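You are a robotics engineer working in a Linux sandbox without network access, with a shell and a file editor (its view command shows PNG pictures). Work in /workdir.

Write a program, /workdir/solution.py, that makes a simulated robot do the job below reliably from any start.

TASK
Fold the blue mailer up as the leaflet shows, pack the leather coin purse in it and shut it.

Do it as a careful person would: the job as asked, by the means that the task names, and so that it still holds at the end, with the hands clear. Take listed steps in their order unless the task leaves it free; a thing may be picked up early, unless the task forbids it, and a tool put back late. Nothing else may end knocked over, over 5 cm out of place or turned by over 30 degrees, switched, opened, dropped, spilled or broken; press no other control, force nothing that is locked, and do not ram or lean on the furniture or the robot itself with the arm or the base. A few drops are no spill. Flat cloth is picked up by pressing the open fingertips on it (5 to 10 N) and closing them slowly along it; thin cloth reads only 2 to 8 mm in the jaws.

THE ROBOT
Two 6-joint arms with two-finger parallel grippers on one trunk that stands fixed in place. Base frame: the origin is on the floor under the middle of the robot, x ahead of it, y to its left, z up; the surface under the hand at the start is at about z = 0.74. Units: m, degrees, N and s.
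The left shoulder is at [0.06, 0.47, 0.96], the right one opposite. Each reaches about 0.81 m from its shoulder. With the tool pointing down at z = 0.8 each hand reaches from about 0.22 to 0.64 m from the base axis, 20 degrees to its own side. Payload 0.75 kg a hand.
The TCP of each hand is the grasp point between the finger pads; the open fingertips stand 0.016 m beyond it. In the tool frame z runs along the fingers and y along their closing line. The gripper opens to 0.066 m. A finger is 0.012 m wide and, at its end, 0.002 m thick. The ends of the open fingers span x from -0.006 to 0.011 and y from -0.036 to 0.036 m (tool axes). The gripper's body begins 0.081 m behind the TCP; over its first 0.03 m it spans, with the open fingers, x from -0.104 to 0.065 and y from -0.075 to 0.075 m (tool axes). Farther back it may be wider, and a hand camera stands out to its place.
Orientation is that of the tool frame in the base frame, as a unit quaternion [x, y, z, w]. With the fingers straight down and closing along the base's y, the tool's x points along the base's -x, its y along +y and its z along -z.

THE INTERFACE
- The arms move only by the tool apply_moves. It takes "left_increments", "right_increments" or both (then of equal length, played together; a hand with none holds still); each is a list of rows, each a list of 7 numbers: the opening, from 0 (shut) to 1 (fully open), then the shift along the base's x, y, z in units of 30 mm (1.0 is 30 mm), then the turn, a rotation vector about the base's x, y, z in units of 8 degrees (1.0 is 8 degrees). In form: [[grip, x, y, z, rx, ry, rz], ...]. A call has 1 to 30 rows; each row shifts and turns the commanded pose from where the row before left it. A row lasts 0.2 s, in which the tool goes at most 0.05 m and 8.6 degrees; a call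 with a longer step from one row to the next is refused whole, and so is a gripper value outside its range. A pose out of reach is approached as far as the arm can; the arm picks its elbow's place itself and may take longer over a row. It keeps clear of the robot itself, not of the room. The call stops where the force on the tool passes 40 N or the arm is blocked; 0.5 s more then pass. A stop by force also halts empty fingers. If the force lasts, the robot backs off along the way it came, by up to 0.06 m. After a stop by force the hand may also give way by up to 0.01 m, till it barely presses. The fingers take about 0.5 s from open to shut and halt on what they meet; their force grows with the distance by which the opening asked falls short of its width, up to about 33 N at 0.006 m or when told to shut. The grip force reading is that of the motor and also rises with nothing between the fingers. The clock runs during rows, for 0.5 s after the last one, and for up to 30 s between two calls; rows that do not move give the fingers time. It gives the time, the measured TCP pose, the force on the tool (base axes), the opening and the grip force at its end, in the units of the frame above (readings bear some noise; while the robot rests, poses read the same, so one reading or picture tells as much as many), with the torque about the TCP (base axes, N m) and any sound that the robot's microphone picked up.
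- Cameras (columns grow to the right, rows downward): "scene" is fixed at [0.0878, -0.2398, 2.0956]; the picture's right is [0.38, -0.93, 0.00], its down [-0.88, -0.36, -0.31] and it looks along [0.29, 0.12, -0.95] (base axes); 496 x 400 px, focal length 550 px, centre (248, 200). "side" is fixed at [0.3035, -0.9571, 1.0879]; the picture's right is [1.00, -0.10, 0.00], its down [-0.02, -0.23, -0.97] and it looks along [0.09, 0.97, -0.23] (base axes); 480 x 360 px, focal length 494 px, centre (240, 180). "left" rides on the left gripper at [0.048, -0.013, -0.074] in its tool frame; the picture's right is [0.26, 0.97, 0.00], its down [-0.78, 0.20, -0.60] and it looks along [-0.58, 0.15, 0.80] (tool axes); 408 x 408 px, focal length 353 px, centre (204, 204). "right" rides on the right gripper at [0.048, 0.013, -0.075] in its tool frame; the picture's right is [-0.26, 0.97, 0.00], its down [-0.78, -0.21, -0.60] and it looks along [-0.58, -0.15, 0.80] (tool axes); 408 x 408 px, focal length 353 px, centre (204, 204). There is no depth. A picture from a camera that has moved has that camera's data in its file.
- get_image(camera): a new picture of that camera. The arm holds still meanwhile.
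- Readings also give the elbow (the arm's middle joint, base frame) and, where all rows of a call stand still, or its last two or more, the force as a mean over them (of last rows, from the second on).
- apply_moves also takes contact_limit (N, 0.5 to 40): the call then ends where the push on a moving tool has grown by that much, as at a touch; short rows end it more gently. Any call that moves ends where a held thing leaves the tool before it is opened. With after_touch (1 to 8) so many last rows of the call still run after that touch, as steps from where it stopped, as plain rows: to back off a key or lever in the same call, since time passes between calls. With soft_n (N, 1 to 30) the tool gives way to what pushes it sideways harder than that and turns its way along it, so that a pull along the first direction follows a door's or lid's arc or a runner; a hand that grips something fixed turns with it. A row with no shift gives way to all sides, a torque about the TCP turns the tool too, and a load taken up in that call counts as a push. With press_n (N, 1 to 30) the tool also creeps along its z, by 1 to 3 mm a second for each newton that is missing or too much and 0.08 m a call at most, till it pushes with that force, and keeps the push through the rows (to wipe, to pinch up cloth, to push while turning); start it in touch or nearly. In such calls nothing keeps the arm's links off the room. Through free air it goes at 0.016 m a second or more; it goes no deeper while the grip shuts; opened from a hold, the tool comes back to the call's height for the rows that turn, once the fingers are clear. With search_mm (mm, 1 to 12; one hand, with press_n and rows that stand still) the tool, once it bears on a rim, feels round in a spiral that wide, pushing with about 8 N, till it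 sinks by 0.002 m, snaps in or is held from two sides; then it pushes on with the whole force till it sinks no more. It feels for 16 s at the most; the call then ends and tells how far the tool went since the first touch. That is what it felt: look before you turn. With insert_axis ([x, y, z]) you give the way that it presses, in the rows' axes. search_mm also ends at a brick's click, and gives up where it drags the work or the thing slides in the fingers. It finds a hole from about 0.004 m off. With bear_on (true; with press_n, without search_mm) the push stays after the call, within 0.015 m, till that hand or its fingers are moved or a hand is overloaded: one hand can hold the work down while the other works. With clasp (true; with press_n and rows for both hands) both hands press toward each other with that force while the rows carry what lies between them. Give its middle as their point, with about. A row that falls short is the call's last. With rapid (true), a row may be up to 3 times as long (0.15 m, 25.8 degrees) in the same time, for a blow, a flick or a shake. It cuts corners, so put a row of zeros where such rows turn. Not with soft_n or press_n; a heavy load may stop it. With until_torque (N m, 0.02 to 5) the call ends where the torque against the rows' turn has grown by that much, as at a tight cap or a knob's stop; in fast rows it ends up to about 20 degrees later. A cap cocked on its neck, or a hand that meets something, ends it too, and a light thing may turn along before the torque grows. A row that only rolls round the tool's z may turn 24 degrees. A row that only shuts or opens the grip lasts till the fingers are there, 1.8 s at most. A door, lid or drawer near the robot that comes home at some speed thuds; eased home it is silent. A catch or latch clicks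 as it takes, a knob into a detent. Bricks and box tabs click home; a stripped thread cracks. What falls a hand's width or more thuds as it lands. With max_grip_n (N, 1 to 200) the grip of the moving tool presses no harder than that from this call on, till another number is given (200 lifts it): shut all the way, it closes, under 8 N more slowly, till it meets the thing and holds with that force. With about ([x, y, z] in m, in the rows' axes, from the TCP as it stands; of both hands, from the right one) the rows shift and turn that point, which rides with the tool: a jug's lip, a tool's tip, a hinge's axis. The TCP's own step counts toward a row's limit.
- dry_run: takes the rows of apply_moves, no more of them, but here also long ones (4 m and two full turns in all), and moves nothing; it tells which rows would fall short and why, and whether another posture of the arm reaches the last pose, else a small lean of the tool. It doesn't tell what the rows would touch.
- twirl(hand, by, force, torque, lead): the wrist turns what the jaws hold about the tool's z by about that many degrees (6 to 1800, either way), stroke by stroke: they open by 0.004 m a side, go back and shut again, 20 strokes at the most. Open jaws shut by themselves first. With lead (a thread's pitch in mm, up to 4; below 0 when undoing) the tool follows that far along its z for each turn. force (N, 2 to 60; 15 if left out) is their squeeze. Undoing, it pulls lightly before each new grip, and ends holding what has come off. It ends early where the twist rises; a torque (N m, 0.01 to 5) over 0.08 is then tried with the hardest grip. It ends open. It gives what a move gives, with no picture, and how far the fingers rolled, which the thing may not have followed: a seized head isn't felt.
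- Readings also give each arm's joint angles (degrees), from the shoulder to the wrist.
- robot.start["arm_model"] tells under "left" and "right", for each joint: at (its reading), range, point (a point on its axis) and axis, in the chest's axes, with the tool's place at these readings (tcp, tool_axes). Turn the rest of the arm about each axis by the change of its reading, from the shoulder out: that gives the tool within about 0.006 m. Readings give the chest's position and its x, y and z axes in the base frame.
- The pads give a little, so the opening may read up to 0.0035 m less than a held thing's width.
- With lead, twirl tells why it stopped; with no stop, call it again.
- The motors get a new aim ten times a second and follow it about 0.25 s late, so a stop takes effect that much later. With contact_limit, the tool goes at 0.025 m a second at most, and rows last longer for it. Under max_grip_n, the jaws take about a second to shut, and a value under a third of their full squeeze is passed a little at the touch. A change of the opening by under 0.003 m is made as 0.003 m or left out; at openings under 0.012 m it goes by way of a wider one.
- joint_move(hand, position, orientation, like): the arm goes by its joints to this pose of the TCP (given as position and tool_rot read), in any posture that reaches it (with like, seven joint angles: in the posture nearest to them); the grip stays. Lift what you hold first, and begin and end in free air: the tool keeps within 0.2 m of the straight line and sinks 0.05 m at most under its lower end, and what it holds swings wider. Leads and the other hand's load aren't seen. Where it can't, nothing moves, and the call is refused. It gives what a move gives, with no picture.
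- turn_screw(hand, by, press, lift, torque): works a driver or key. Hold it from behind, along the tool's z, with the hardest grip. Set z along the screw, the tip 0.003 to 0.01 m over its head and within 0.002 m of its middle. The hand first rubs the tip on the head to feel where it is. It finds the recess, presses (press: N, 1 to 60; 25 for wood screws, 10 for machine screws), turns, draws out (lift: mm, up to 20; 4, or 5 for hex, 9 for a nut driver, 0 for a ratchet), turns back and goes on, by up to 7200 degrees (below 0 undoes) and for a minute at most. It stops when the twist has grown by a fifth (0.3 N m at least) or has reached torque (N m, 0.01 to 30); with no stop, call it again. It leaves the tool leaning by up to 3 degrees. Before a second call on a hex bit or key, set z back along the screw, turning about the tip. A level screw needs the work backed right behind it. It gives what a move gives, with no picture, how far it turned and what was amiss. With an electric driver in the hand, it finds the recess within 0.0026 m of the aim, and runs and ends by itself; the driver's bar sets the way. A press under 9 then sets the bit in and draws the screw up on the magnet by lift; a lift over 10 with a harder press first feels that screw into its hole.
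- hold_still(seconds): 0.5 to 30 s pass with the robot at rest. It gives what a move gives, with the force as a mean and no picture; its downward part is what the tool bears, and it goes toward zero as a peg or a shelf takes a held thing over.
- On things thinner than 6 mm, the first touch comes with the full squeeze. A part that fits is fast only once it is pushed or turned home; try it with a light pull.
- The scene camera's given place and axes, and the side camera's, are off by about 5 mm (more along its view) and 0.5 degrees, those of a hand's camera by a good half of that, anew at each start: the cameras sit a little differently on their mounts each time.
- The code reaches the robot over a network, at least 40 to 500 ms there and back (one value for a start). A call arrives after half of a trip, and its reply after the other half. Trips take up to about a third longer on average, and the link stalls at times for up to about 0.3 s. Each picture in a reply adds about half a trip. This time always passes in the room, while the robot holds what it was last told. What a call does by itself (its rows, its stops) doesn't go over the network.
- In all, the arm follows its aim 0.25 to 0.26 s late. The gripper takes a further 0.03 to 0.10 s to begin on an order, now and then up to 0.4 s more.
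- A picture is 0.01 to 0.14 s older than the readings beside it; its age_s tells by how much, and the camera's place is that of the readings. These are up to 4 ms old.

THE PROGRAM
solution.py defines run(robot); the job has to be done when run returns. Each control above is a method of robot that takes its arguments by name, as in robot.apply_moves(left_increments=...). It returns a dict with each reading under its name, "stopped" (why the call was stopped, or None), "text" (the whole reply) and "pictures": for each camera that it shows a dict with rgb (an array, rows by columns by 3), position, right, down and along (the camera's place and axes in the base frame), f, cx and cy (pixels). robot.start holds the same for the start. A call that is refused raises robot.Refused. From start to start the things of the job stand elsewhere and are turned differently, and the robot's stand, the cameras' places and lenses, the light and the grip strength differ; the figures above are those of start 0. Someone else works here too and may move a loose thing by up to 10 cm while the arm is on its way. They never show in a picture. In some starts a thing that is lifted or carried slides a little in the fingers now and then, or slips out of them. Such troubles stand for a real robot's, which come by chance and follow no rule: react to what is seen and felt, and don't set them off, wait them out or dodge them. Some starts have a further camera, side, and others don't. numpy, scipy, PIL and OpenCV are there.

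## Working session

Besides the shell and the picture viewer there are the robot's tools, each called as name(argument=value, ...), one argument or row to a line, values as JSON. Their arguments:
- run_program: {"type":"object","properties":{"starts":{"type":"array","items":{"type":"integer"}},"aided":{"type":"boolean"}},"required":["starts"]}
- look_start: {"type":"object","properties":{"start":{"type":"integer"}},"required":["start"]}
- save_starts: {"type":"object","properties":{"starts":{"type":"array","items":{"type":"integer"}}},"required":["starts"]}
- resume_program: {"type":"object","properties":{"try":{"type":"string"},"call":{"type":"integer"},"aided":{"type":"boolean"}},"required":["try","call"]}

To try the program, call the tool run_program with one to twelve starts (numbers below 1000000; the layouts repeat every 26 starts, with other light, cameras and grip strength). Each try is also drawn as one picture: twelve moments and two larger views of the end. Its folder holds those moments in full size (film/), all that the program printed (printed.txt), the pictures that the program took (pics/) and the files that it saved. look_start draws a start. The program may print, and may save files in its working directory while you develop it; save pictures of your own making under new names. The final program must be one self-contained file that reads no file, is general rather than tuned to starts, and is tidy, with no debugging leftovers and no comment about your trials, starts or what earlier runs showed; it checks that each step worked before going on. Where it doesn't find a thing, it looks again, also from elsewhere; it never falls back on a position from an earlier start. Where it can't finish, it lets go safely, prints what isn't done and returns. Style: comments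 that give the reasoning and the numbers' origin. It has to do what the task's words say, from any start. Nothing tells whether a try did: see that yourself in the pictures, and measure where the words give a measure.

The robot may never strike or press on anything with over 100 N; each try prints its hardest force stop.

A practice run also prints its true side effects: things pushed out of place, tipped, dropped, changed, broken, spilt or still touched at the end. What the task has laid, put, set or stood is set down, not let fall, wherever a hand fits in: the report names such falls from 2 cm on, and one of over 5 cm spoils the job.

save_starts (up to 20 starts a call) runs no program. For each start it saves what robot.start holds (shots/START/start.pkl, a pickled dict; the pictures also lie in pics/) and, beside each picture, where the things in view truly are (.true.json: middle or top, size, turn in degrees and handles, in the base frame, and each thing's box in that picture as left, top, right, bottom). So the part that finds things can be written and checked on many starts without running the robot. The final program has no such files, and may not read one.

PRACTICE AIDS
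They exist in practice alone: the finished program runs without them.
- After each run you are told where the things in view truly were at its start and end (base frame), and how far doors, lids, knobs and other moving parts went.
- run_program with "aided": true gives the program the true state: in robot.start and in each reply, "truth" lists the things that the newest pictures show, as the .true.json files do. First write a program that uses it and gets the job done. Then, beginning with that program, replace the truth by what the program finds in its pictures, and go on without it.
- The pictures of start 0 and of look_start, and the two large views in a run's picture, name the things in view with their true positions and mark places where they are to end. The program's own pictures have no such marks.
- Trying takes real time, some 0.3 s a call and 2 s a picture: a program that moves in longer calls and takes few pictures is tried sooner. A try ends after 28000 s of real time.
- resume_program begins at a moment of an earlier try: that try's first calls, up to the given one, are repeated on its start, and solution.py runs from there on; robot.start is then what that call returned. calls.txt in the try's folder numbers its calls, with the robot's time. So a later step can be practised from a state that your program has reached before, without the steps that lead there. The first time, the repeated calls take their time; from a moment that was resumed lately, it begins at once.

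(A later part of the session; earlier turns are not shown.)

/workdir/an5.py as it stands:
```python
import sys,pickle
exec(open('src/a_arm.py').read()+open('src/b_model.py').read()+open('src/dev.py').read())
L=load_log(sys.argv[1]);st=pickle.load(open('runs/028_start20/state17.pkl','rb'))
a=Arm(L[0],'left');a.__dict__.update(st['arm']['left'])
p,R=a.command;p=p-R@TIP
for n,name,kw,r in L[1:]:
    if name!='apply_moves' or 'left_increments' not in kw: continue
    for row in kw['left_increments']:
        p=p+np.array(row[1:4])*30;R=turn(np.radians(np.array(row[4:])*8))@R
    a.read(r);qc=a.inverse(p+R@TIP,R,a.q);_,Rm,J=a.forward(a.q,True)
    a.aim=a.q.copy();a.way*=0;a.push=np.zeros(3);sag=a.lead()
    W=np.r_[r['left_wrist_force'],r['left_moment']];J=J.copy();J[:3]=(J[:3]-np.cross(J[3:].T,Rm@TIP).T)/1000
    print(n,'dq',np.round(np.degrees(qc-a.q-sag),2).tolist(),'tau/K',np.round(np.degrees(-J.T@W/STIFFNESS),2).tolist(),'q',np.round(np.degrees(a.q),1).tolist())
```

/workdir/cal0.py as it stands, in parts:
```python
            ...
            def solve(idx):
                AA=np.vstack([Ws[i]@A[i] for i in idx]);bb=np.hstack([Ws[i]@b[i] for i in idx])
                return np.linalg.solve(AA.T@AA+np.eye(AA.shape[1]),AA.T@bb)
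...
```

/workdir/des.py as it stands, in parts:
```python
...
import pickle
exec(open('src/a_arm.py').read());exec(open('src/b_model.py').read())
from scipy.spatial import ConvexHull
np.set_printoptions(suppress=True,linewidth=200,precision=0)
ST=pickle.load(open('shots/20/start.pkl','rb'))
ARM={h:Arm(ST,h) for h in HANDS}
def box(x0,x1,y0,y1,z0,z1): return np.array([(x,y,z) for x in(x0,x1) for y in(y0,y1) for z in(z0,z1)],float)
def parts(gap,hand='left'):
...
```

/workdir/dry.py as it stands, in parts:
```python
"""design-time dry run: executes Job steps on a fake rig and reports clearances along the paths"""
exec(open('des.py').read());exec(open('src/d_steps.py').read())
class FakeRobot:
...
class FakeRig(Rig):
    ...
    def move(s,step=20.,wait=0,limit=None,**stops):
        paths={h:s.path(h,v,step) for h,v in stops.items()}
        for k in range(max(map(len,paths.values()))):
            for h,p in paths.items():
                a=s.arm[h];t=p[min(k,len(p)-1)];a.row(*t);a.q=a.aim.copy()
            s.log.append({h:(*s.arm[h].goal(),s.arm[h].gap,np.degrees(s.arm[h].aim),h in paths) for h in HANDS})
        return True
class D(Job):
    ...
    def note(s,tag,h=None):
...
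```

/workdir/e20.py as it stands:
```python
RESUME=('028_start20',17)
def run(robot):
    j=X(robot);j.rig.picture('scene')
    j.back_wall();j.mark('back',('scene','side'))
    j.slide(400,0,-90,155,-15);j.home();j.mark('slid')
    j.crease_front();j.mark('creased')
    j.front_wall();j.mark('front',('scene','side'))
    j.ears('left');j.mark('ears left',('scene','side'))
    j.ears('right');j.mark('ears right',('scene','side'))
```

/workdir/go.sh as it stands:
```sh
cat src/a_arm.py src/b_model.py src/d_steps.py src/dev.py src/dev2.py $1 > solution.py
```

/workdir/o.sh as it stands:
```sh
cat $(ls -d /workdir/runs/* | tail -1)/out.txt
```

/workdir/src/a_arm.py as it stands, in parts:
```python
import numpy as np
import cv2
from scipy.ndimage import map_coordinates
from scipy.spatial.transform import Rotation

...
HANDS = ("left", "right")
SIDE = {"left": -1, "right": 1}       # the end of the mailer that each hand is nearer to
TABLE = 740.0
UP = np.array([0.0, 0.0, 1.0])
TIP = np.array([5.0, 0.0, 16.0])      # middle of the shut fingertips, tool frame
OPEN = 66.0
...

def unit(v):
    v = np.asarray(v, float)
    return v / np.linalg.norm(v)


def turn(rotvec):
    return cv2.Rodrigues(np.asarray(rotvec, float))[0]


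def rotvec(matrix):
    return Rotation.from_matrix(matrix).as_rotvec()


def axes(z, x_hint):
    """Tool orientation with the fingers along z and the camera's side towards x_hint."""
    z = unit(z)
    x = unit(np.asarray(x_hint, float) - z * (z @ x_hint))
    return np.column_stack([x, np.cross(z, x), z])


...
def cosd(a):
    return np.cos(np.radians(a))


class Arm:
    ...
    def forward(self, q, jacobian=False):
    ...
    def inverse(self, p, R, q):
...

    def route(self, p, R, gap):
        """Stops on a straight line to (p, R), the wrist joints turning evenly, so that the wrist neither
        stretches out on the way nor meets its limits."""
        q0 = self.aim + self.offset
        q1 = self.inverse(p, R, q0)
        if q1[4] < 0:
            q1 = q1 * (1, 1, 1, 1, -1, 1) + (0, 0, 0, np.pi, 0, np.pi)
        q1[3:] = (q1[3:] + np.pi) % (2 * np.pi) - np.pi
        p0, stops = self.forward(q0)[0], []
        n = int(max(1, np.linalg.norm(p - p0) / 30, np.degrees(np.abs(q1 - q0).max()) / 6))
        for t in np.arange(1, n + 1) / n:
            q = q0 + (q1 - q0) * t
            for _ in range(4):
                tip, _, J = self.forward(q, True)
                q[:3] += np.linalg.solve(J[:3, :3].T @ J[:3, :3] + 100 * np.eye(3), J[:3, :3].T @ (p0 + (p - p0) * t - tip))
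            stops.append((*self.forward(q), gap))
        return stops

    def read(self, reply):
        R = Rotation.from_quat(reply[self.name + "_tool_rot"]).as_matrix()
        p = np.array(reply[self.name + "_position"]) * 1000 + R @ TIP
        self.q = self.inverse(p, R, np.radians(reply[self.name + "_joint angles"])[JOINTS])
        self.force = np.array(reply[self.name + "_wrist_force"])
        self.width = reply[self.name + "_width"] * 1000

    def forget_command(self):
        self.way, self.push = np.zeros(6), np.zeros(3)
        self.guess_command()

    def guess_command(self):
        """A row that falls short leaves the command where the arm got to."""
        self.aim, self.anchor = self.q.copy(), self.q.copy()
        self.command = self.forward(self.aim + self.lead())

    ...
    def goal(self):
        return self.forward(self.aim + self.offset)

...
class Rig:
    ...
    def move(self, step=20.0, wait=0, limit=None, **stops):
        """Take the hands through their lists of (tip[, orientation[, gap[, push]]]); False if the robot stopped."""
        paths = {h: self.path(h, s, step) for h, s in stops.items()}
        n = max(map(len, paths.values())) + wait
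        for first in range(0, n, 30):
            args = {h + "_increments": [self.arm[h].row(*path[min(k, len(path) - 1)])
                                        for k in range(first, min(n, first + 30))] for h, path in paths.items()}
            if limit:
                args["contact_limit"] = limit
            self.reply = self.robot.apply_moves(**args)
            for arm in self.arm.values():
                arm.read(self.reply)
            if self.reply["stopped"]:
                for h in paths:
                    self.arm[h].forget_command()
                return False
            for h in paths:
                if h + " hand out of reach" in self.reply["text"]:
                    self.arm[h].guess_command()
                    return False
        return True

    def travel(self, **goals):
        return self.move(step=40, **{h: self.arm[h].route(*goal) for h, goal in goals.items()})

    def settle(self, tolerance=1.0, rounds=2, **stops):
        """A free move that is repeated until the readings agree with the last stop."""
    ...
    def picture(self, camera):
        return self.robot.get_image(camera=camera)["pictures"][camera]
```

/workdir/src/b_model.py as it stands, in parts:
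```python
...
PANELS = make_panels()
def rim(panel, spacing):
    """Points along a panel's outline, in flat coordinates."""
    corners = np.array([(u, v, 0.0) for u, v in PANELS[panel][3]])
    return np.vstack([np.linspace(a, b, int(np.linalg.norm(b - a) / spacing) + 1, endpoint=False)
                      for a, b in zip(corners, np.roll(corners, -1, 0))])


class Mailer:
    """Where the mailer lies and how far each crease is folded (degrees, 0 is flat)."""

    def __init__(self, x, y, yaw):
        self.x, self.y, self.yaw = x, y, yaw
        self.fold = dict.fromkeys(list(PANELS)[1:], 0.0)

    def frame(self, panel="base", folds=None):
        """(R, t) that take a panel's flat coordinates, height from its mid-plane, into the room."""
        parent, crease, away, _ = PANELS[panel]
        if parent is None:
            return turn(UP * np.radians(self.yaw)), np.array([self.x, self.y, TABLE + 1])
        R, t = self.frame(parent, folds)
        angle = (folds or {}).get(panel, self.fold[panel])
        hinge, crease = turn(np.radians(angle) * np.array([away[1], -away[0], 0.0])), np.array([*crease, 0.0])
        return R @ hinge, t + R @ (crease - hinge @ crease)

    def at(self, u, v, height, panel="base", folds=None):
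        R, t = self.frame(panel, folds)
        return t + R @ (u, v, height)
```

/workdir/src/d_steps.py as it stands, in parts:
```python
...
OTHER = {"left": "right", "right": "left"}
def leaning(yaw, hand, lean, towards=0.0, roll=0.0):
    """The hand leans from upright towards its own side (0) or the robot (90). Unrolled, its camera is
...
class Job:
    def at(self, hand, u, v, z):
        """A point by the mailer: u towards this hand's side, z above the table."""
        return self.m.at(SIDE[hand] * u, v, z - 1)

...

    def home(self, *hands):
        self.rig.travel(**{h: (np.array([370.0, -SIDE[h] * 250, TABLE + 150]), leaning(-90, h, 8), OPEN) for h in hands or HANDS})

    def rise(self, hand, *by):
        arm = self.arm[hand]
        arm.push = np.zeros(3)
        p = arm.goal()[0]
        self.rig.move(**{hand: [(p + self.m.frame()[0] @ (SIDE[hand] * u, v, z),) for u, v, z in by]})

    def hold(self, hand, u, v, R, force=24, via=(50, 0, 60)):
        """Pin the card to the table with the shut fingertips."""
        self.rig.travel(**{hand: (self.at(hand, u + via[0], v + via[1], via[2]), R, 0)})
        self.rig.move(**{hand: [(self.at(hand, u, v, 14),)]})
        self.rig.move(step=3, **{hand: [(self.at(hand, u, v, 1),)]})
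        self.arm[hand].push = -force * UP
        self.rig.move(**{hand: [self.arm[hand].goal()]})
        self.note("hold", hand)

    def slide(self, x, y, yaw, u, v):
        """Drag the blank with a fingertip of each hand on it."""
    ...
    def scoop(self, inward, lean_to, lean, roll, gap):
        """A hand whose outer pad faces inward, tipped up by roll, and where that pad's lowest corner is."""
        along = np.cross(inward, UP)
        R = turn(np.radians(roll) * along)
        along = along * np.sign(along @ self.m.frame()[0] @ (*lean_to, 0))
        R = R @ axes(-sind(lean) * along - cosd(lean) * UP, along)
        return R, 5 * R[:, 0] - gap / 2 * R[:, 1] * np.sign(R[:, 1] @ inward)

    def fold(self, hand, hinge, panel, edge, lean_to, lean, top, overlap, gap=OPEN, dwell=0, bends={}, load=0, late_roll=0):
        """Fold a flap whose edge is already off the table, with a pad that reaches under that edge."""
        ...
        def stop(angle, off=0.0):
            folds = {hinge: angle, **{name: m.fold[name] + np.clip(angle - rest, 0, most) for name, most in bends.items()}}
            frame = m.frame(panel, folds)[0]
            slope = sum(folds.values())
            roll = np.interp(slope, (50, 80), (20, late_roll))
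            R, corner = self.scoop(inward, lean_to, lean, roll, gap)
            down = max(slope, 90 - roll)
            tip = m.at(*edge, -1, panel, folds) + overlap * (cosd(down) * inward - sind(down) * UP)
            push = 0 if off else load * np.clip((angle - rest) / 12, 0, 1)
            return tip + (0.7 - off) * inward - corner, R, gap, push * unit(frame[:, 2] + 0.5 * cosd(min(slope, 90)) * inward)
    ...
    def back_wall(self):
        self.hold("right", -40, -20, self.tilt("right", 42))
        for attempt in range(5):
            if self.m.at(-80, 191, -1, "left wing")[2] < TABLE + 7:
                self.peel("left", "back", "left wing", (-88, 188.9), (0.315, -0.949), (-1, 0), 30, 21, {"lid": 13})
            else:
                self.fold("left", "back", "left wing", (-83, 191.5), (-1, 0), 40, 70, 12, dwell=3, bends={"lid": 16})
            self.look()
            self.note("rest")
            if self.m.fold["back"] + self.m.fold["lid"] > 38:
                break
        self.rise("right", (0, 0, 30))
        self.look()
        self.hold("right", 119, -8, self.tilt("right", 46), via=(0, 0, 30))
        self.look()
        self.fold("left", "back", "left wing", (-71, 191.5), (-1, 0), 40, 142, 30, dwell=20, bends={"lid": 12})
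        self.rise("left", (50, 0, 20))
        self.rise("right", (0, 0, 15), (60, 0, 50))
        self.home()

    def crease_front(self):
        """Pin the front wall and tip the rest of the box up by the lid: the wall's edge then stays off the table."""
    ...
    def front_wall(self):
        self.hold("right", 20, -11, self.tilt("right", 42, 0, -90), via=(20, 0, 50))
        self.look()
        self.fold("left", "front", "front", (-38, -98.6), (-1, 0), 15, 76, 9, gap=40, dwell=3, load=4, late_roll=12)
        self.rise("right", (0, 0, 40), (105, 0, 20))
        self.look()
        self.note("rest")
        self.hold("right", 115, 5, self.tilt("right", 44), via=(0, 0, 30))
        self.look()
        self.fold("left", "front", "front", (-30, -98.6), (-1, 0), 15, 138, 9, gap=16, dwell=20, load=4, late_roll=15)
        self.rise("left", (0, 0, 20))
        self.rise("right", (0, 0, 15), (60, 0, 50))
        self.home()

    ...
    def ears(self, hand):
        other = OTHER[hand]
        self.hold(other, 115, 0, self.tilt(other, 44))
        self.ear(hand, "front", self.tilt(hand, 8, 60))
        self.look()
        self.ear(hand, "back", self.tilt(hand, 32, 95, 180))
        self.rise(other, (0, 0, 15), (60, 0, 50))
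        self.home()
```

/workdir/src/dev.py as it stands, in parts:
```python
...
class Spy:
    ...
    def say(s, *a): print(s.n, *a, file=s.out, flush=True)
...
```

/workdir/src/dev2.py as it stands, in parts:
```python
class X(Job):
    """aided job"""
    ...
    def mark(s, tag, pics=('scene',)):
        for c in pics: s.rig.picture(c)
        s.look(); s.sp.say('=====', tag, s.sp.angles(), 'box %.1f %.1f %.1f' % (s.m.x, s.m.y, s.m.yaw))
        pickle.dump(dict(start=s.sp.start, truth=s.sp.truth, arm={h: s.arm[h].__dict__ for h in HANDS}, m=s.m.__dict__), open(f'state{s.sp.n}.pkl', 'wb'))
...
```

```bash
cd /workdir && python3 - <<'EOF'
s=open('src/a_arm.py').read()
i=s.index('    def route(');k=s.index('    def read(')
s=s[:i]+'''    def solve(self, p, R):
        """True joint angles for a pose, with the wrist bent the way that keeps it off its limits."""
        bearing = np.arctan2(p[1] - self.points[0][1], p[0] - self.points[0][0])
        q = self.q_model.copy()
        q[0] += np.sign(self.axes[0][2]) * (bearing - np.arctan2(*(self.tip - self.points[0])[1::-1]))
        p0, R0 = self.forward(q)
        for t in (0.33, 0.67, 1):
            q = self.inverse(p0 + t * (p - p0), turn(t * rotvec(R @ R0.T)) @ R0, q)
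        if q[4] < 0:
            q = q * (1, 1, 1, 1, -1, 1) + (0, 0, 0, np.pi, 0, np.pi)
        q[3:] = (q[3:] + np.pi) % (2 * np.pi) - np.pi
        return q

    def placed(self, q, p):
        """The joint angles that bring the fingertips to p with the wrist joints left as they are."""
        q = q.copy()
        for _ in range(12):
            tip, _, J = self.forward(q, True)
            if np.abs(p - tip).max() < 0.05:
                break
            step = np.linalg.solve(J[:3, :3].T @ J[:3, :3] + 100 * np.eye(3), J[:3, :3].T @ (p - tip))
            q[:3] += step * min(1, 0.3 / np.abs(step).max())
        return q

    def route(self, q0, q1):
        """Poses on a straight line between two postures. The wrist joints turn evenly, so that the wrist
        neither stretches out on the way nor meets its limits."""
        p0, p1 = self.forward(q0)[0], self.forward(q1)[0]
        n = int(max(1, np.ceil(np.linalg.norm(p1 - p0) / 25), np.ceil(np.degrees(np.abs(q1 - q0).max()) / 7)))
        return [self.forward(self.placed(q0 + (q1 - q0) * t, p0 + (p1 - p0) * t)) for t in np.arange(1, n + 1) / n]

'''+s[k:]
s=s.replace('''    def travel(self, **goals):
        return self.move(step=40, **{h: self.arm[h].route(*goal) for h, goal in goals.items()})

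''','')
s=s.replace('''            if self.reply["stopped"]:
                for h in paths:
                    self.arm[h].forget_command()
                return False
            for h in paths:
                if h + " hand out of reach" in self.reply["text"]:
                    self.arm[h].guess_command()
                    return False
        return True
''','''            if self.reply["stopped"]:
                for h in paths:
                    self.arm[h].forget_command()
                raise Failed("the move was stopped: " + str(self.reply["stopped"]))
            for h in paths:
                if h + " hand out of reach" in self.reply["text"]:
                    self.arm[h].guess_command()
                    raise Failed(f"the {h} hand could not reach")
''')
s=s.replace("; False if the robot stopped.",".")
s=s.replace('''def unit(v):''','''class Failed(Exception):
    """A step did not go as planned."""


def unit(v):''',1)
s=s.replace("from scipy.spatial.transform import Rotation","from scipy.spatial import ConvexHull\nfrom scipy.spatial.transform import Rotation").replace("import numpy as np\n","from functools import lru_cache\n\nimport numpy as np\n",1)
open('src/a_arm.py','w').write(s)

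s=open('src/b_model.py').read()
s=s.replace('''class Mailer:''','''def sheet(panel):
    """Points all over a panel, in flat coordinates."""
    outline = np.array(PANELS[panel][3], np.float32)
    (u0, v0), (u1, v1) = outline.min(0), outline.max(0)
    inside = [(u, v, 0.0) for u in np.arange(u0 + 4, u1, 9) for v in np.arange(v0 + 4, v1, 9)
              if cv2.pointPolygonTest(outline, (float(u), float(v)), False) > 0]
    return np.vstack([rim(panel, 5)] + inside)


SHEETS = {panel: sheet(panel) for panel in PANELS}


class Mailer:''')
s+='''
    def cloud(self, folds=None):
        frames = {panel: self.frame(panel, folds) for panel in PANELS}
        return np.vstack([SHEETS[panel] @ R.T + t for panel, (R, t) in frames.items()])


# ---------------------------------------------------------------- the hand's shape
def block(*spans):
    return np.array(np.meshgrid(*spans), float).reshape(3, -1).T


@lru_cache(None)
def hand_parts(gap):
    """(corners, face equations) of convex pieces that cover the hand, from its fingertips in tool axes."""
    finger = np.array([(0, 0, 16), (10, 0, 16), (0, 2, 16), (10, 2, 16), (-28, 5, -50), (20, 4, -29), (-28, 33, -50),
                       (20, 23, -29), (-25, 5, -70), (20, 5, -70), (-25, 42, -70), (20, 42, -70)]) + (0, gap / 2, 0)
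    parts = [finger, finger * (1, -1, 1),
             block((-30, 25), (-75, 75), (-111, -70)),      # the fingers' rail
             block((-104, -25), (-23, 23), (-135, -81)),    # a bracket on the far side
             block((25, 65), (-28, 28), (-111, -66)),       # the camera
             block((-45, 45), (-35, 35), (-200, -111))]     # motor and wrist
    return [(part - TIP, ConvexHull(part - TIP).equations) for part in parts]


def hand_cloud(p, R, gap):
    points = [(part[:, None] * t + part * (1 - t)).reshape(-1, 3) for part, _ in hand_parts(round(gap)) for t in (0.2, 0.5)]
    return np.unique(np.vstack(points).round(), axis=0) @ R.T + p


def clearance(cloud, p, R, gap):
    """How far the hand is from the cloud, the table and the robot's own base plate."""
    parts = hand_parts(round(gap))
    local = (cloud - p) @ R
    local = local[(np.abs(local - (-25, 0, -95)) < (125, 110, 135)).all(1)]
    room = [(local @ faces[:, :3].T + faces[:, 3]).max(1).min(initial=25.0) - 1 for _, faces in parts]
    corners = np.vstack([part for part, _ in parts]) @ R.T + p
    return min(*room, corners[:, 2].min() - TABLE, np.maximum(corners[:, 0] - PLATE[0], corners[:, 2] - PLATE[1]).min())
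'''
open('src/b_model.py','w').write(s)
s=open('src/a_arm.py').read()
s=s.replace("UP = np.array","PLATE = (175.0, 960.0)                # the robot keeps its hands out of x and z below these\nUP = np.array",1)
open('src/a_arm.py','w').write(s)

s=open('src/d_steps.py').read()
i=s.index('    def home(');k=s.index('    def rise(')
s=s[:i]+'''    def obstacles(self, hand):
        other = self.arm[OTHER[hand]]
        return np.vstack([self.m.cloud(), hand_cloud(*other.goal(), other.gap)])

    def plan(self, hand, p, R, gap):
        """The shortest of some ways to a pose on which the hand keeps clear of everything."""
        arm, cloud = self.arm[hand], self.obstacles(hand)
        q0, q1 = arm.aim + arm.offset, arm.solve(p, R)
        p0, R0 = arm.goal()
        outward = self.m.frame()[0][:, 0] * SIDE[hand]
        def escapes(q, tip, R):
            shifts = (-50 * R[:, 2], 60 * UP, -100 * R[:, 2], 130 * UP, 90 * outward + 40 * UP, 150 * outward + 80 * UP)
            return [(0, q)] + [(np.linalg.norm(d), arm.placed(q, tip + d)) for d in shifts]
        def leg(a, b, width):
            poses = arm.route(a, b) if a is not b else []
            return [(*pose, width) for pose in poses]
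        def room(stops, at_end):
            """Near its ends a way may be as tight as those ends are."""
            return min((clearance(cloud, *stop) - min(10, *(c + 0.15 * np.linalg.norm(stop[0] - tip) - 1 for tip, c in at_end))
                        for stop in stops), default=0)
        at_end = [(p0, clearance(cloud, p0, R0, arm.gap)), (p, clearance(cloud, p, R, gap))]
        outs = [(cost, q, leg(q0, q, arm.gap)) for cost, q in escapes(q0, p0, R0)]
        ins = [(cost, q, leg(q, q1, gap)) for cost, q in escapes(q1, p, R)]
        outs, ins = ([way for way in ways if room(way[2], at_end) >= 0] for ways in (outs, ins))
        best = (-np.inf, None)
        for out, into in sorted(((a, b) for a in outs for b in ins), key=lambda pair: pair[0][0] + pair[1][0]):
            middle = leg(out[1], into[1], gap)
            best = max(best, (room(middle, at_end), out[2] + middle + into[2]), key=lambda way: way[0])
            if best[0] >= 0:
                break
        if best[0] < -6:
            raise Failed(f"no free way for the {hand} hand")
        return best[1]

    def go(self, **goals):
        self.rig.move(step=40, **{hand: self.plan(hand, *goal) for hand, goal in goals.items()})

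    def home(self, *hands):
        self.go(**{h: (np.array([370.0, -SIDE[h] * 250, TABLE + 150]), leaning(-90, h, 8), OPEN) for h in hands or HANDS})

'''+s[k:]
s=s.replace("self.rig.travel(","self.go(").replace("rig.travel(","self.go(")
s=s.replace("def hold(self, hand, u, v, R, force=24, via=(50, 0, 60)):","def hold(self, hand, u, v, R, force=24):")
s=s.replace('''        self.go(**{hand: (self.at(hand, u + via[0], v + via[1], via[2]), R, 0)})
        self.rig.move(**{hand: [(self.at(hand, u, v, 14),)]})
        self.rig.move(step=3, **{hand: [(self.at(hand, u, v, 1),)]})
''','''        self.go(**{hand: (self.at(hand, u, v, 20), R, 0)})
        self.rig.move(step=4, **{hand: [(self.at(hand, u, v, 1),)]})
''')
import re
s=re.sub(r", via=\([^)]*\)","",s)
s=s.replace('self.rise("right", (0, 0, 15), (60, 0, 50))','self.rise("right", (0, 0, 20))').replace('self.rise(other, (0, 0, 15), (60, 0, 50))','self.rise(other, (0, 0, 20))').replace('self.rise("right", (0, 0, 40), (105, 0, 20))','self.rise("right", (0, 0, 20))').replace('        self.rise("left", (50, 0, 20))\n','').replace('        self.rise("left", (0, 0, 20))\n','')
s=s.replace('''self.m.fold["back"] + self.m.fold["lid"] > 38''','''self.m.fold["back"] + self.m.fold["lid"] > 25''').replace("30, 21, {","30, 24, {")
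open('src/d_steps.py','w').write(s)
s=open('src/dev2.py').read()
s+='''
def run(robot):
    j = X(robot)
    try: steps(j)
    except Failed as e:
        j.sp.say('FAILED', e); j.rig.picture('scene'); j.rig.picture('side')
'''
open('src/dev2.py','w').write(s)
EOF
cat > t1.py <<'EOF'
import time
exec(open('dry.py').read())
j=D(Mailer(330,40,-90));j.script=[{'back':7},{'back':33}];j.bent={'peeled':[{'back':27,'lid':13}],'folded':[{'back':68,'lid':13},{'back':142,'lid':13}]}
t=time.time()
j.home=lambda:(j.m.fold.update(back=82),D.home(j))
j.back_wall();j.note('end')
j=D(Mailer(400,0,-90));j.m.fold.update(back=80,lid=3);j.script=[{},{'front':14},{},{'front':40}];j.bent={'folded':[{'front':76},{'front':138}]}
j.crease_front();j.front_wall();j.note('end')
j.m.fold.update(front=82);j.ears('left');j.note('end')
print(time.time()-t)
EOF
sed -i 's/^def box(/def box_(/; s/=box(/=box_(/g' des.py; python3 t1.py
```

```text
hold      hh78 | r q4 12..69 q5 22..55 q6 -92..-64 w491
       r f+/base:-2
engaged   hh42 | l q4 11..41 q5 35..55 q6 -70..-62 w491
       l f+/left wing:-2 f+/lid:1 f+/tuck:8
       r f+/base:-2
peeled    hh42 | l q4 36..41 q5 35..39 q6 -70..-62 w486
       l f+/lid:2 f+/left wing:3 f+/tuck:8
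       r f+/base:-2
rest      hh44 | l q4 35..37 q5 39..41 q6 -65..-63 w485
       r f+/base:-2
under     hh61 | l q4 38..50 q5 48..69 q6 -84..-68 w537
       l f+/left wing:-1 f+/lid:-1 f+/tuck:5
       r f+/base:-2
folded    hh19 | l q4 49..56 q5 40..66 q6 -96..-81 w529
       l f+/left wing:0 f+/lid:3 f+/tuck:5
       r f+/base:-2 rail/back:11
rest      hh19 | l q4 47..55 q5 41..70 q6 -96..-80 w493
       r f+/base:-2
hold      hh80 | r q4 62..105 q5 23..33 q6 -145..-84 w489
       r f+/right outer:-2 f-/right top:2 f-/right inner:5
under     hh140 | l q4 47..50 q5 64..70 q6 -82..-80 w515
       l f+/lid:-3 f+/tuck:-1 f+/left wing:0
       r f+/right outer:-2 f-/right top:2 f-/right inner:5
folded    hh133 | l q4 50..94 q5 25..64 q6 -128..-82 w505
       l rail/plate:-1 f+/lid:2 f-/tuck:2 f+/left wing:3
       r f+/right outer:-2 f-/right top:2 f-/right inner:5
end       hh132 | l q4 8..89 q5 25..57 q6 -123..-62 w387 | r q4 8..101 q5 33..57 q6 -140..-62 w387
hold      hh155 | r q4 9..93 q5 25..57 q6 -59..150 w419
       r f-/front:-1 rail/right outer:9 rail/right front ear:10 rail/right top:11
pinched   hh94 | l q4 10..86 q5 57..62 q6 -59..60 w474
       l f-/lid:-1 f-/left wing:-0
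       r f-/front:-1 rail/right outer:9 rail/right front ear:10 rail/right top:11
tipped    hh80 | l q4 87..126 q5 45..56 q6 -6..58 w467
       r f-/front:-1 rail/right outer:9 rail/right front ear:10 rail/right top:11
creased   hh80 | l q4 81..122 q5 45..62 q6 -1..60 w474 | r q4 86..94 q5 25..29 q6 137..152 w417
       r f-/front:8 f+/right front ear:9
hold      hh113 | r q4 72..89 q5 29..31 q6 143..162 w462
       r f+/base:-2 cam/right back ear:7 cam/back:8 rail/right outer:9 rail/right top:9
under     hh31 | l q4 -28..81 q5 23..62 q6 -6..60 w441
       l f-/front:-1
       r f+/base:-2 cam/right back ear:7 cam/back:8 rail/right outer:9 rail/right top:9
folded    hh15 | l q4 -27..-4 q5 23..33 q6 -31..-6 w462
       l f-/front:-1
       r f+/base:-2 rail/right front ear:6 cam/right back ear:7 cam/back:8 d405/right front ear:9
rest      hh16 | l q4 -24..-7 q5 25..32 q6 -28..-9 w457 | r q4 72..72 q5 31..31 q6 162..162 w459
       r cam/right wing:10 cam/lid:11
hold      hh47 | r q4 72..81 q5 31..37 q6 -129..162 w442
       r f+/right outer:-1 f+/right top:5 f+/right inner:8
under     hh69 | l q4 -26..-25 q5 26..28 q6 -8..-6 w440
       l f-/front:-0
       r f+/right outer:-1 f+/right top:5 f+/right inner:8
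folded    hh37 | l q4 -25..-6 q5 26..33 q6 -32..-8 w480
       l f-/front:1
       r f+/right outer:-1 f+/right top:5 f+/right inner:8
end       hh38 | l q4 -11..8 q5 31..57 q6 -62..-24 w478 | r q4 8..78 q5 37..57 q6 -125..-62 w411
hold      hh241 | r q4 14..82 q5 37..56 q6 -130..-68 w410
       r f-/right outer:-2 f+/right top:5 f+/right inner:8
ear       hh65 | l q4 -5..7 q5 39..56 q6 -55..28 w490
       l d405/lid:6 d405/tuck:6 f-/front:6
       r f-/right outer:-2 f+/right top:5 f+/right inner:8
rest      hh72 | l q4 -4..-4 q5 45..51 q6 23..25 w487
       l d405/tuck:11
       r f-/right outer:-2 f+/right top:5 f+/right inner:8
ear       hh59 | l q4 -48..-5 q5 37..50 q6 -97..19 w503
       r f-/right outer:-2 f+/right top:5 f+/right inner:8
rest      hh64 | l q4 -47..-42 q5 40..45 q6 -87..-83 w492
       r f-/right outer:-2 f+/right top:5 f+/right inner:8
end       hh90 | l q4 -40..8 q5 45..57 q6 -85..-62 w444 | r q4 8..79 q5 37..57 q6 -126..-62 w407
4.974433422088623
```

```bash
cd /workdir && python3 - <<'EOF'
s=open('src/d_steps.py').read()
s=s.replace("return R, 5 * R[:, 0] - gap / 2 * R[:, 1] * np.sign(R[:, 1] @ inward)","return R, 5 * R[:, 0] + (-gap / 2 if gap else 2) * R[:, 1] * np.sign(R[:, 1] @ inward)")
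s=s.replace("roll = np.interp(slope, (50, 80), (20, late_roll))","roll = np.interp(slope, (50, 80 if gap else 150), (20, late_roll))")
s=s.replace("down = max(slope, 90 - roll)","down = max(slope, 90 - roll + (0 if gap else 25))")
s=s.replace('''(-71, 191.5), (-1, 0), 40, 142, 30, dwell=20, bends={"lid": 12})''','''(-72, 191.5), (-1, 0), 40, 142, 26, gap=0, dwell=20, bends={"lid": 12}, late_roll=-20)''')
s=s.replace("gap=16, dwell=20","gap=0, dwell=20").replace("15, 138, 9,","15, 140, 9,")
open('src/d_steps.py','w').write(s)
EOF
sed -i "s/j=D(Mailer(330,40,-90))/j=D(Mailer(280,40,-90))/" t1.py; python3 t1.py 2>&1 | grep -v "^       r" | sed -n '1,40p'
```

```text
hold      hh78 | r q4 12..81 q5 17..55 q6 -100..-64 w467
engaged   hh42 | l q4 12..48 q5 29..54 q6 -75..-63 w449
       l f+/left wing:-2 f+/lid:1 f+/tuck:8
peeled    hh42 | l q4 39..48 q5 29..33 q6 -75..-64 w445
       l f+/lid:2 f+/left wing:3 f+/tuck:8
rest      hh44 | l q4 39..42 q5 32..35 q6 -69..-65 w443
under     hh61 | l q4 42..54 q5 42..63 q6 -90..-71 w492
       l f+/left wing:-1 f+/lid:-1 f+/tuck:5
folded    hh19 | l q4 53..60 q5 35..60 q6 -98..-85 w484
       l f+/left wing:0 f+/lid:3 f+/tuck:5
rest      hh19 | l q4 50..59 q5 36..64 q6 -98..-84 w449
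hold      hh79 | r q4 70..119 q5 18..33 q6 -155..-89 w465
under     hh153 | l q4 48..51 q5 63..68 q6 -84..-82 w510
       l f-/lid:-6 f-/tuck:-1 f-/left wing:-1
folded    hh133 | l q4 51..170 q5 14..63 q6 -204..-83 w501
       l rail/plate:-57 body/plate:-26 d405/plate:-17 cam/plate:-1 f-/lid:1
end       hh134 | l q4 8..164 q5 14..57 q6 -199..-62 w387 | r q4 8..115 q5 32..57 q6 -150..-62 w387
hold      hh155 | r q4 9..93 q5 25..57 q6 -59..150 w419
pinched   hh94 | l q4 10..86 q5 57..62 q6 -59..60 w474
       l f-/lid:-1 f-/left wing:-0
tipped    hh80 | l q4 87..126 q5 45..56 q6 -6..58 w467
creased   hh80 | l q4 81..122 q5 45..62 q6 -1..60 w474 | r q4 86..94 q5 25..29 q6 137..152 w417
hold      hh113 | r q4 72..89 q5 29..31 q6 143..162 w462
under     hh31 | l q4 -28..81 q5 23..62 q6 -6..60 w441
       l f-/front:-1
folded    hh15 | l q4 -27..-4 q5 23..33 q6 -31..-6 w462
       l f-/front:-1
rest      hh16 | l q4 -24..-7 q5 25..32 q6 -28..-9 w457 | r q4 72..72 q5 31..31 q6 162..162 w459
hold      hh47 | r q4 72..81 q5 31..37 q6 -129..162 w442
under     hh78 | l q4 -28..-25 q5 25..28 q6 -7..-2 w434
       l f+/front:-1
folded    hh36 | l q4 -27..-8 q5 25..31 q6 -29..-5 w474
       l f-/front:-0
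end       hh38 | l q4 -19..8 q5 28..57 q6 -62..-15 w471 | r q4 8..78 q5 37..57 q6 -125..-62 w411
hold      hh241 | r q4 14..82 q5 37..56 q6 -130..-68 w410
ear       hh65 | l q4 -5..7 q5 39..56 q6 -55..28 w490
       l d405/lid:6 d405/tuck:6 f-/front:6
rest      hh72 | l q4 -4..-4 q5 45..51 q6 23..25 w487
       l d405/tuck:11
ear       hh59 | l q4 -48..-5 q5 37..50 q6 -97..19 w503
```

```bash
cd /workdir && python3 - <<'EOF'
s=open('src/d_steps.py').read()
s=s.replace("roll = np.interp(slope, (50, 80 if gap else 150), (20, late_roll))","roll = np.interp(slope, (50, 80), (20, late_roll))")
s=s.replace("down = max(slope, 90 - roll + (0 if gap else 25))","down = max(slope, 90 - roll + (0 if gap else np.degrees(np.arctan(0.47 / cosd(lean)))))")
s=s.replace("late_roll=-20","late_roll=20")
open('src/d_steps.py','w').write(s)
EOF
python3 t1.py 2>&1 | grep -v "^       r" | sed -n '12,17p'; cat > e20.py <<'EOF'
RESUME=('028_start20',17)
def steps(j):
    j.rig.picture('scene')
    j.back_wall();j.mark('back',('scene','side'))
    j.slide(400,0,-90,155,-15);j.home();j.mark('slid')
    j.crease_front();j.mark('creased')
    j.front_wall();j.mark('front',('scene','side'))
    j.ears('left');j.mark('ears left',('scene','side'))
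    j.ears('right');j.mark('ears right',('scene','side'))
EOF
sh go.sh e20.py
```

```text
hold      hh79 | r q4 70..119 q5 18..33 q6 -155..-89 w465
under     hh153 | l q4 48..51 q5 63..69 q6 -83..-82 w513
       l f-/lid:-3 f-/tuck:-2 f-/left wing:2
folded    hh133 | l q4 51..76 q5 42..63 q6 -103..-83 w503
       l f+/lid:1 f-/left wing:3 rail/plate:4
end       hh133 | l q4 8..73 q5 43..62 q6 -100..-62 w416 | r q4 8..115 q5 32..57 q6 -150..-62 w387
```

resume_program(
  try="028_start20",
  call=17,
  aided=true,
)

```text
start 20: the program ran to its end; ended at 381 s after 134 calls; force stops 1, the hardest at 40 N; side effects: pk mailer right front ear is still touched; picture: runs/039_start20/film.png
truly, at the start (base frame, m): blue mailer middle [0.383, 0.064, 0.741], turned -94.0 degrees; leather coin purse middle [0.456, -0.198, 0.752], turned 50.0 degrees; blue mailer inside top [0.387, 0.063, 0.742], turned -94.0 degrees; blue mailer left outer wall middle [0.391, 0.174, 0.741], turned to -0.0 degrees (shut 90.0, open 0.0); blue mailer left wall top middle [0.393, 0.201, 0.741], turned to -0.0 degrees (shut 90.0, open 0.0); blue mailer left inner wall middle [0.395, 0.226, 0.741], turned to 0.0 degrees (shut 90.0, open 0.0); blue mailer left front ear middle [0.318, 0.175, 0.741], turned to -0.0 degrees (shut 90.0, open 0.0); blue mailer left back ear middle [0.464, 0.164, 0.741], turned to 0.0 degrees (shut 90.0, open 0.0); blue mailer front wall middle [0.309, 0.069, 0.741], turned to 0.0 degrees (shut 90.0, open 0.0); blue mailer back wall middle [0.458, 0.058, 0.741], turned to -0.0 degrees (shut 90.0, open 0.0); blue mailer left lid wing middle [0.54, 0.146, 0.741], turned to 0.0 degrees (shut 90.0, open 0.0); blue mailer lid middle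 [0.531, 0.052, 0.741], turned to -0.0 degrees (shut 90.0, open 0.0); blue mailer right outer wall middle [0.375, -0.047, 0.741], turned to -0.0 degrees (shut 90.0, open 0.0); blue mailer right front ear middle [0.302, -0.037, 0.741], turned to -0.0 degrees (shut 90.0, open 0.0); blue mailer right back ear middle [0.448, -0.048, 0.741], turned to 0.0 degrees (shut 90.0, open 0.0); blue mailer right inner wall middle [0.371, -0.099, 0.741], turned to 0.0 degrees (shut 90.0, open 0.0)
truly, at the end (base frame, m): blue mailer middle [0.418, -0.001, 0.741], turned -96.0 degrees; leather coin purse middle [0.499, -0.337, 0.752], turned 91.0 degrees; blue mailer inside top [0.422, -0.001, 0.742], turned -96.0 degrees; blue mailer left outer wall middle [0.43, 0.109, 0.741], turned to -0.0 degrees (shut 90.0, open 0.0); blue mailer right front ear middle [0.372, -0.097, 0.763], turned to 42.7 degrees (shut 90.0, open 0.0); blue mailer left wall top middle [0.433, 0.136, 0.741], turned to 1.2 degrees (shut 90.0, open 0.0); blue mailer left inner wall middle [0.436, 0.161, 0.742], turned to 1.1 degrees (shut 90.0, open 0.0); blue mailer left front ear middle [0.384, 0.109, 0.763], turned to 10.3 degrees (shut 90.0, open 0.0); blue mailer left back ear middle [0.465, 0.078, 0.77], turned to 90.2 degrees (shut 90.0, open 0.0); blue mailer right outer wall middle [0.406, -0.111, 0.741], turned to -0.0 degrees (shut 90.0, open 0.0); blue mailer right wall top middle [0.403, -0.138, 0.741], turned to 1.2 degrees (shut 90.0, open 0.0); blue mailer right inner wall middle [0.4, -0.163, 0.742], turned to 1.1 degrees (shut 90.0, open 0.0); blue mailer right back ear middle [0.465, -0.113, 0.762], turned to -0.9 degrees (shut 90.0, open 0.0); blue mailer left lid wing middle [0.513,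 0.083, 0.834], turned to -1.5 degrees (shut 90.0, open 0.0); blue mailer front wall middle [0.369, 0.005, 0.765], turned to 93.4 degrees (shut 90.0, open 0.0); blue mailer right lid wing middle [0.492, -0.104, 0.834], turned to 0.0 degrees (shut 90.0, open 0.0)
truly, parts that move: blue mailer left outer wall turns from 90 (shut) to 0 (open) degrees: -0 at the start, -0.5 to 0.7 on the way, -0 at the end; blue mailer left wall top turns from 90 (shut) to 0 (open) degrees: -0 at the start, -0.2 to 1.4 on the way, 1.2 at the end; blue mailer left inner wall turns from 90 (shut) to 0 (open) degrees: 0 at the start, 0 to 1.2 on the way, 1.1 at the end; blue mailer left front ear turns from 90 (shut) to 0 (open) degrees: -0 at the start, -6.6 to 10.3 on the way, 10.3 at the end; blue mailer left back ear turns from 90 (shut) to 0 (open) degrees: 0 at the start, -9.1 to 151.7 on the way, 90.2 at the end; blue mailer front wall turns from 90 (shut) to 0 (open) degrees: 0 at the start, 0 to 141.2 on the way, 93.4 at the end; blue mailer back wall turns from 90 (shut) to 0 (open) degrees: -0 at the start, -0 to 86.2 on the way, 70.3 at the end; blue mailer left lid wing turns from 90 (shut) to 0 (open) degrees: 0 at the start, -1.5 to 3.7 on the way, -1.5 at the end
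```

```bash
cd /workdir && sh o.sh
```

```text
21 hold r at [-41.9 -19.5   3.6] err [-1.9  0.5  2.6] F [-3.  4. 25.] w0  | 351 11 -92.3 
25 engaged l at [-76.1 158.4   6.1] err [-3.   0.6 -0.1] F [ 3. 16. -5.] w66  | 351 11 -92.1 
26 peeled l at [-75.2 136.5  79.4] err [-2.1  0.1  0.3] F [ 6. 18. -3.] w66 back=22 LW=4 lid=14 | 351 11 -92.2 
28 rest  back=4 | 351 11 -92.2 
33 under l at [-80.8 164.2  22.7] err [-1.6  5.8  7. ] F [12. 28. -6.] w66 back=6 | 350 11 -92.2 
34 folded l at [-79.9  41.8 135.9] err [-0.7 -0.9  1.2] F [ 7. 13. -3.] w66 back=4 | 350 11 -92.2 
35 folded l at [-79.9  41.8 135.9] err [-0.7 -0.9  1.2] F [ 7. 13. -3.] w66 back=4 | 350 11 -92.2 
37 rest  back=4 | 350 11 -92.2 
41 engaged l at [-74.5 162.1   5.4] err [-1.4  4.4  5.8] F [ 0. 13. 10.] w66 back=2 | 351 11 -92.2 
42 peeled l at [-73.3 138.1  74.1] err [-0.2  0.4  1.2] F [ 7. 18. -4.] w66 back=23 LW=3 lid=13 | 350 11 -92.2 
44 rest  back=6 | 350 11 -92.2 
49 under l at [-79.1 163.5  25.4] err [0.1 7.3 8.7] F [10. 27. -6.] w66 back=7 | 350 11 -92.2 
50 folded l at [-79.6  45.8 131.1] err [-0.5  4.6  1.8] F [ 8. 13. -3.] w66 back=72 lid=11 | 350 11 -92.2 
51 folded l at [-79.6  45.8 131.1] err [-0.5  4.6  1.8] F [ 8. 13. -3.] w66 back=73 lid=10 | 350 11 -92.0 
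53 rest  back=35 | 350 11 -92.1 
57 hold r at [118.1  -3.9   4.9] err [-0.9  4.1  3.9] F [ 1. -2. 31.] w0 back=34 | 348 7 -91.9 
62 under l at [-69.4 178.4  63.9] err [-1.2  3.4  7.5] F [13. 29. -6.] w0 back=35 | 348 7 -91.9 
64 folded l at [-66.4 -41.7  65.4] err [1.8 2.  2.9] F [0. 3. 6.] w0 back=35? LBE=-4 lid=13 RBE=-4 | 348 7 -91.9 
65 folded l at [-66.4 -41.7  65.4] err [1.8 2.  2.9] F [0. 3. 6.] w0 back=35? LBE=-9 lid=12 RBE=-9 | 348 7 -91.9 
71 ===== back back=84? box 347.0 5.7 -92.1
75 slid l at [-152.2   32.8    3.1] err [-1.6  0.2  2.1] F [ -5. -10.  16.] w0 back=81 | 395 1 -91.0 
75 slid r at [159.7  44.2   1.9] err [0.5 0.5 0.9] F [  7. -14.  13.] w0 back=81 | 395 1 -91.0 
78 ===== slid back=81? box 395.2 1.3 -90.9
83 hold r at [ 15.  -76.    2.3] err [-3.  -0.   1.3] F [ 2. -3. 22.] w0 back=81 | 396 3 -91.0 
87 pinched l at [-66.8  63.8 102.1] err [-0.8 -4.  -4.4] F [ -6. -11.   4.] w2 back=84 lid=-2 | 395 3 -91.0 
88 tipped l at [-67.  -22.3 158.7] err [-1.   5.5  0.3] F [  2.  10. -10.] w2 back=74 front=42 lid=4 | 361 3 -88.5 42
93 creased  back=79? front=19 | 392 3 -90.6 
94 ===== creased back=79? front=19 box 392.0 3.4 -90.6
97 hold r at [19.6 -7.6  2.1] err [-0.4  3.4  1.1] F [-6. -1. 22.] w0 back=79 front=19 | 393 4 -90.8 
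103 under l at [-34.  -76.2  13.7] err [-0.8 -1.9 -1.2] F [-10.  -6.   4.] w40 back=79 front=19 | 393 4 -90.8 
104 folded l at [-32.4 -41.   44. ] err [0.7 0.8 0.3] F [-11. -13.   2.] w40 back=79 front=78 | 393 3 -90.8 
105 folded l at [-32.4 -41.   44. ] err [0.7 0.8 0.3] F [-11. -13.   2.] w40 back=79 front=80 | 393 3 -90.8 
108 rest  back=79 front=43 | 387 -3 -91.0 
112 hold r at [113.2   9.    4.6] err [-1.8  4.   3.6] F [ 3. -4. 31.] w0 back=78 front=43 | 389 -2 -90.7 
117 under l at [-24.2 -88.7  28.1] err [0.9 0.4 3.9] F [-11.  -6.   4.] w0 back=78 front=43 | 389 -2 -90.7 
118 folded l at [-26.7 -22.   31.1] err [-1.5  2.   3.9] F [-11. -10.   7.] w0 back=78 front=138 RFE=-2 | 389 -2 -90.8 
119 folded l at [-26.7 -22.   31.1] err [-1.5  2.   3.9] F [-11. -10.   7.] w0 back=78 front=141 LFE=-7 RFE=-7 | 390 -2 -91.0 
125 ===== front back=78? front=84? box 387.8 -5.2 -91.7
128 hold r at [113.    0.5   4.8] err [-2.   0.5  3.8] F [ 4. -5. 30.] w0 back=78 front=84 | 389 -4 -91.6 
130 ear l at [-60.  -27.1  31.7] err [-1.4  1.7  3.5] F [-14.  -9.   2.] w0 back=78 front=104 LFE=9 | 406 -8 -98.6 
131 ear l at [-60.  -27.1  31.7] err [-1.4  1.7  3.5] F [-14.  -9.   2.] w0 back=78 front=104 LFE=9 | 406 -7 -98.6 
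133 rest  back=78? front=84 LFE=10 | 406 -7 -98.6 
137 ear l at [-56.1  40.8  32.8] err [-0.3  3.   3.5] F [-13. -11.   3.] w0 back=70 front=84 LBE=150 LFE=10 | 406 -7 -98.8 
138 ear l at [-56.1  40.8  32.8] err [-0.3  3.   3.5] F [-13. -11.   3.] w0 back=70 front=84 LBE=152 LFE=10 | 406 -7 -98.8 
140 rest  back=70? front=84 LBE=90 LFE=10 | 406 -7 -98.8 
144 ===== ears left back=70? front=84? LBE=90 LFE=10 box 403.5 -10.5 -99.6
147 hold l at [-112.8    2.7    5.8] err [2.2 2.7 4.8] F [ 8.  6. 22.] w0 back=70 front=84 LBE=90 LFE=10 | 404 -11 -99.9 
149 TEXT ['stopped in row 18 (right hand): the force on the tool passed its limit at 40 N (the readings are from after the stop); the commanded pose is now the measured one']
149 FAILED the move was stopped: stopped in row 18 (right hand): the force on the tool passed its limit at 40 N (the readings are from after the stop); the commanded pose is now the measured one
```

```bash
cd /workdir && python3 - <<'EOF'
import pickle,glob,numpy as np
np.set_printoptions(precision=2,suppress=True)
for f in ['runs/028_start20/state17.pkl']+sorted(glob.glob('runs/039*/state*.pkl'),key=lambda s:int(s.split('state')[1][:-4])):
    s=pickle.load(open(f,'rb'));print(f[-8:],*[np.degrees(s['arm'][h]['trim']).round(2).tolist() for h in('left','right')])
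EOF
python3 an5.py 039_start20 | sed -n '1,16p'
```

```text
te17.pkl [[0.0, 0.0, 0.0, 0.0, 0.0, 0.0], [0.0, 0.0, 0.0, 0.0, 0.0, 0.0]] [[0.0, 0.0, 0.0, 0.0, 0.0, 0.0], [0.0, 0.0, 0.0, 0.0, 0.0, 0.0]]
te71.pkl [[-0.26, 0.11, -0.69, -0.07, 0.0, -0.27], [0.0, 0.0, 0.69, 0.0, 0.69, 0.66]] [[0.0, 0.0, 0.0, 0.0, 0.0, 0.0], [0.0, 0.0, 0.0, 0.0, 0.0, 0.0]]
te78.pkl [[-0.26, 0.11, -0.69, -0.07, 0.0, -0.27], [0.0, 0.0, 0.69, 0.0, 0.69, 0.66]] [[0.0, 0.0, 0.0, 0.0, 0.0, 0.0], [0.0, 0.0, 0.0, 0.0, 0.0, 0.0]]
te94.pkl [[-0.26, 0.11, -0.69, -0.07, 0.0, -0.27], [0.0, 0.0, 0.69, 0.0, 0.69, 0.66]] [[0.0, 0.0, 0.0, 0.0, 0.0, 0.0], [0.0, 0.0, 0.0, 0.0, 0.0, 0.0]]
e125.pkl [[-0.26, -0.64, -0.69, -0.07, 0.0, 0.09], [0.08, 0.0, 0.06, -0.02, 0.32, 0.66]] [[0.0, 0.0, 0.0, 0.0, 0.0, 0.0], [0.0, 0.0, 0.0, 0.0, 0.0, 0.0]]
e144.pkl [[-0.26, -0.64, -0.69, -0.07, 0.0, 0.09], [0.08, 0.0, 0.06, -0.02, 0.32, 0.66]] [[0.0, 0.0, 0.0, 0.0, 0.0, 0.0], [0.0, 0.0, 0.0, 0.0, 0.0, 0.0]]
22 dq [0.09, 1.22, -0.91, 0.09, -0.01, 0.01] tau/K [-0.28, -0.2, -0.94, 1.57, -2.32, 0.14] q [32.6, 50.6, 69.5, 33.8, 44.9, -58.3]
23 dq [0.07, 1.12, -0.49, 0.16, -0.27, -0.15] tau/K [-0.51, -0.2, -0.91, 1.21, -2.3, 0.16] q [32.6, 52.7, 69.0, 34.8, 43.7, -60.0]
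24 dq [0.08, 1.77, -0.4, 0.2, -0.39, -0.27] tau/K [-0.45, 0.39, -0.76, 0.98, -2.47, 0.04] q [32.6, 53.3, 68.7, 35.4, 42.9, -60.7]
25 dq [1.32, -0.53, 0.49, 0.51, 0.75, 0.89] tau/K [1.71, 0.01, 0.74, 1.26, 2.32, 0.5] q [32.8, 52.1, 70.9, 35.3, 41.9, -61.3]
26 dq [1.16, -0.83, 0.73, 0.42, 0.59, 0.28] tau/K [1.5, 0.16, 1.02, 0.15, 2.75, 0.04] q [34.1, 41.2, 76.6, 32.2, 46.0, -55.4]
27 dq [-0.04, 0.96, 0.11, 0.29, -0.31, -0.51] tau/K [-0.69, -0.32, -1.05, 0.99, -2.32, -0.06] q [32.5, 48.5, 69.9, 33.1, 46.4, -57.3]
28 dq [-0.03, -1.16, -0.14, -0.06, 0.39, -0.02] tau/K [0.11, -0.64, -0.14, 0.45, 0.6, -0.1] q [32.5, 45.4, 69.7, 31.7, 48.2, -55.2]
29 dq [-0.24, 1.76, -1.34, 0.24, 0.73, -0.02] tau/K [-1.42, -0.42, -1.04, 1.82, -3.48, 0.05] q [23.8, 65.0, 45.1, 46.1, 76.1, -72.7]
30 dq [0.09, 1.32, -0.43, 0.15, -0.33, 0.08] tau/K [-0.81, -0.02, -0.54, 0.75, -2.57, 0.25] q [25.2, 67.2, 43.5, 46.7, 75.0, -72.3]
31 dq [0.01, 1.18, -0.35, -0.13, 0.13, -0.15] tau/K [-0.26, 0.08, -0.18, 0.29, -1.06, 0.1] q [25.2, 67.2, 43.5, 47.0, 74.5, -72.1]
32 dq [-0.08, 0.97, -0.08, -0.2, -0.11, -0.33] tau/K [-1.61, -0.46, -1.04, 1.1, -3.52, -0.06] q [25.2, 67.3, 43.3, 46.8, 75.0, -72.2]
33 dq [0.4, -0.91, 0.78, 0.01, 0.08, -0.04] tau/K [1.67, 0.36, 1.2, -1.46, 4.19, 0.1] q [25.5, 65.1, 47.0, 47.3, 72.7, -73.9]
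34 dq [0.04, -0.79, 0.03, -0.18, 0.18, 0.04] tau/K [0.67, -0.18, 0.69, -0.9, 1.55, 0.17] q [35.5, 23.2, 101.2, 51.8, 43.5, -89.2]
36 dq [-0.17, 1.22, -0.83, -0.31, 0.4, 0.56] tau/K [-1.01, -0.14, -0.9, 1.7, -2.61, 0.02] q [27.4, 47.9, 64.6, 47.5, 72.0, -72.7]
37 dq [-0.09, -1.37, -0.26, -0.2, 0.29, 0.12] tau/K [-0.29, -0.64, -0.51, 1.86, -0.32, 0.05] q [25.0, 45.8, 63.4, 46.4, 75.6, -71.8]
38 dq [0.19, 1.01, 0.78, -0.16, -0.59, 0.29] tau/K [0.3, 0.64, 0.53, -1.02, 0.52, -0.13] q [32.3, 49.7, 69.3, 33.6, 46.0, -58.5]
```

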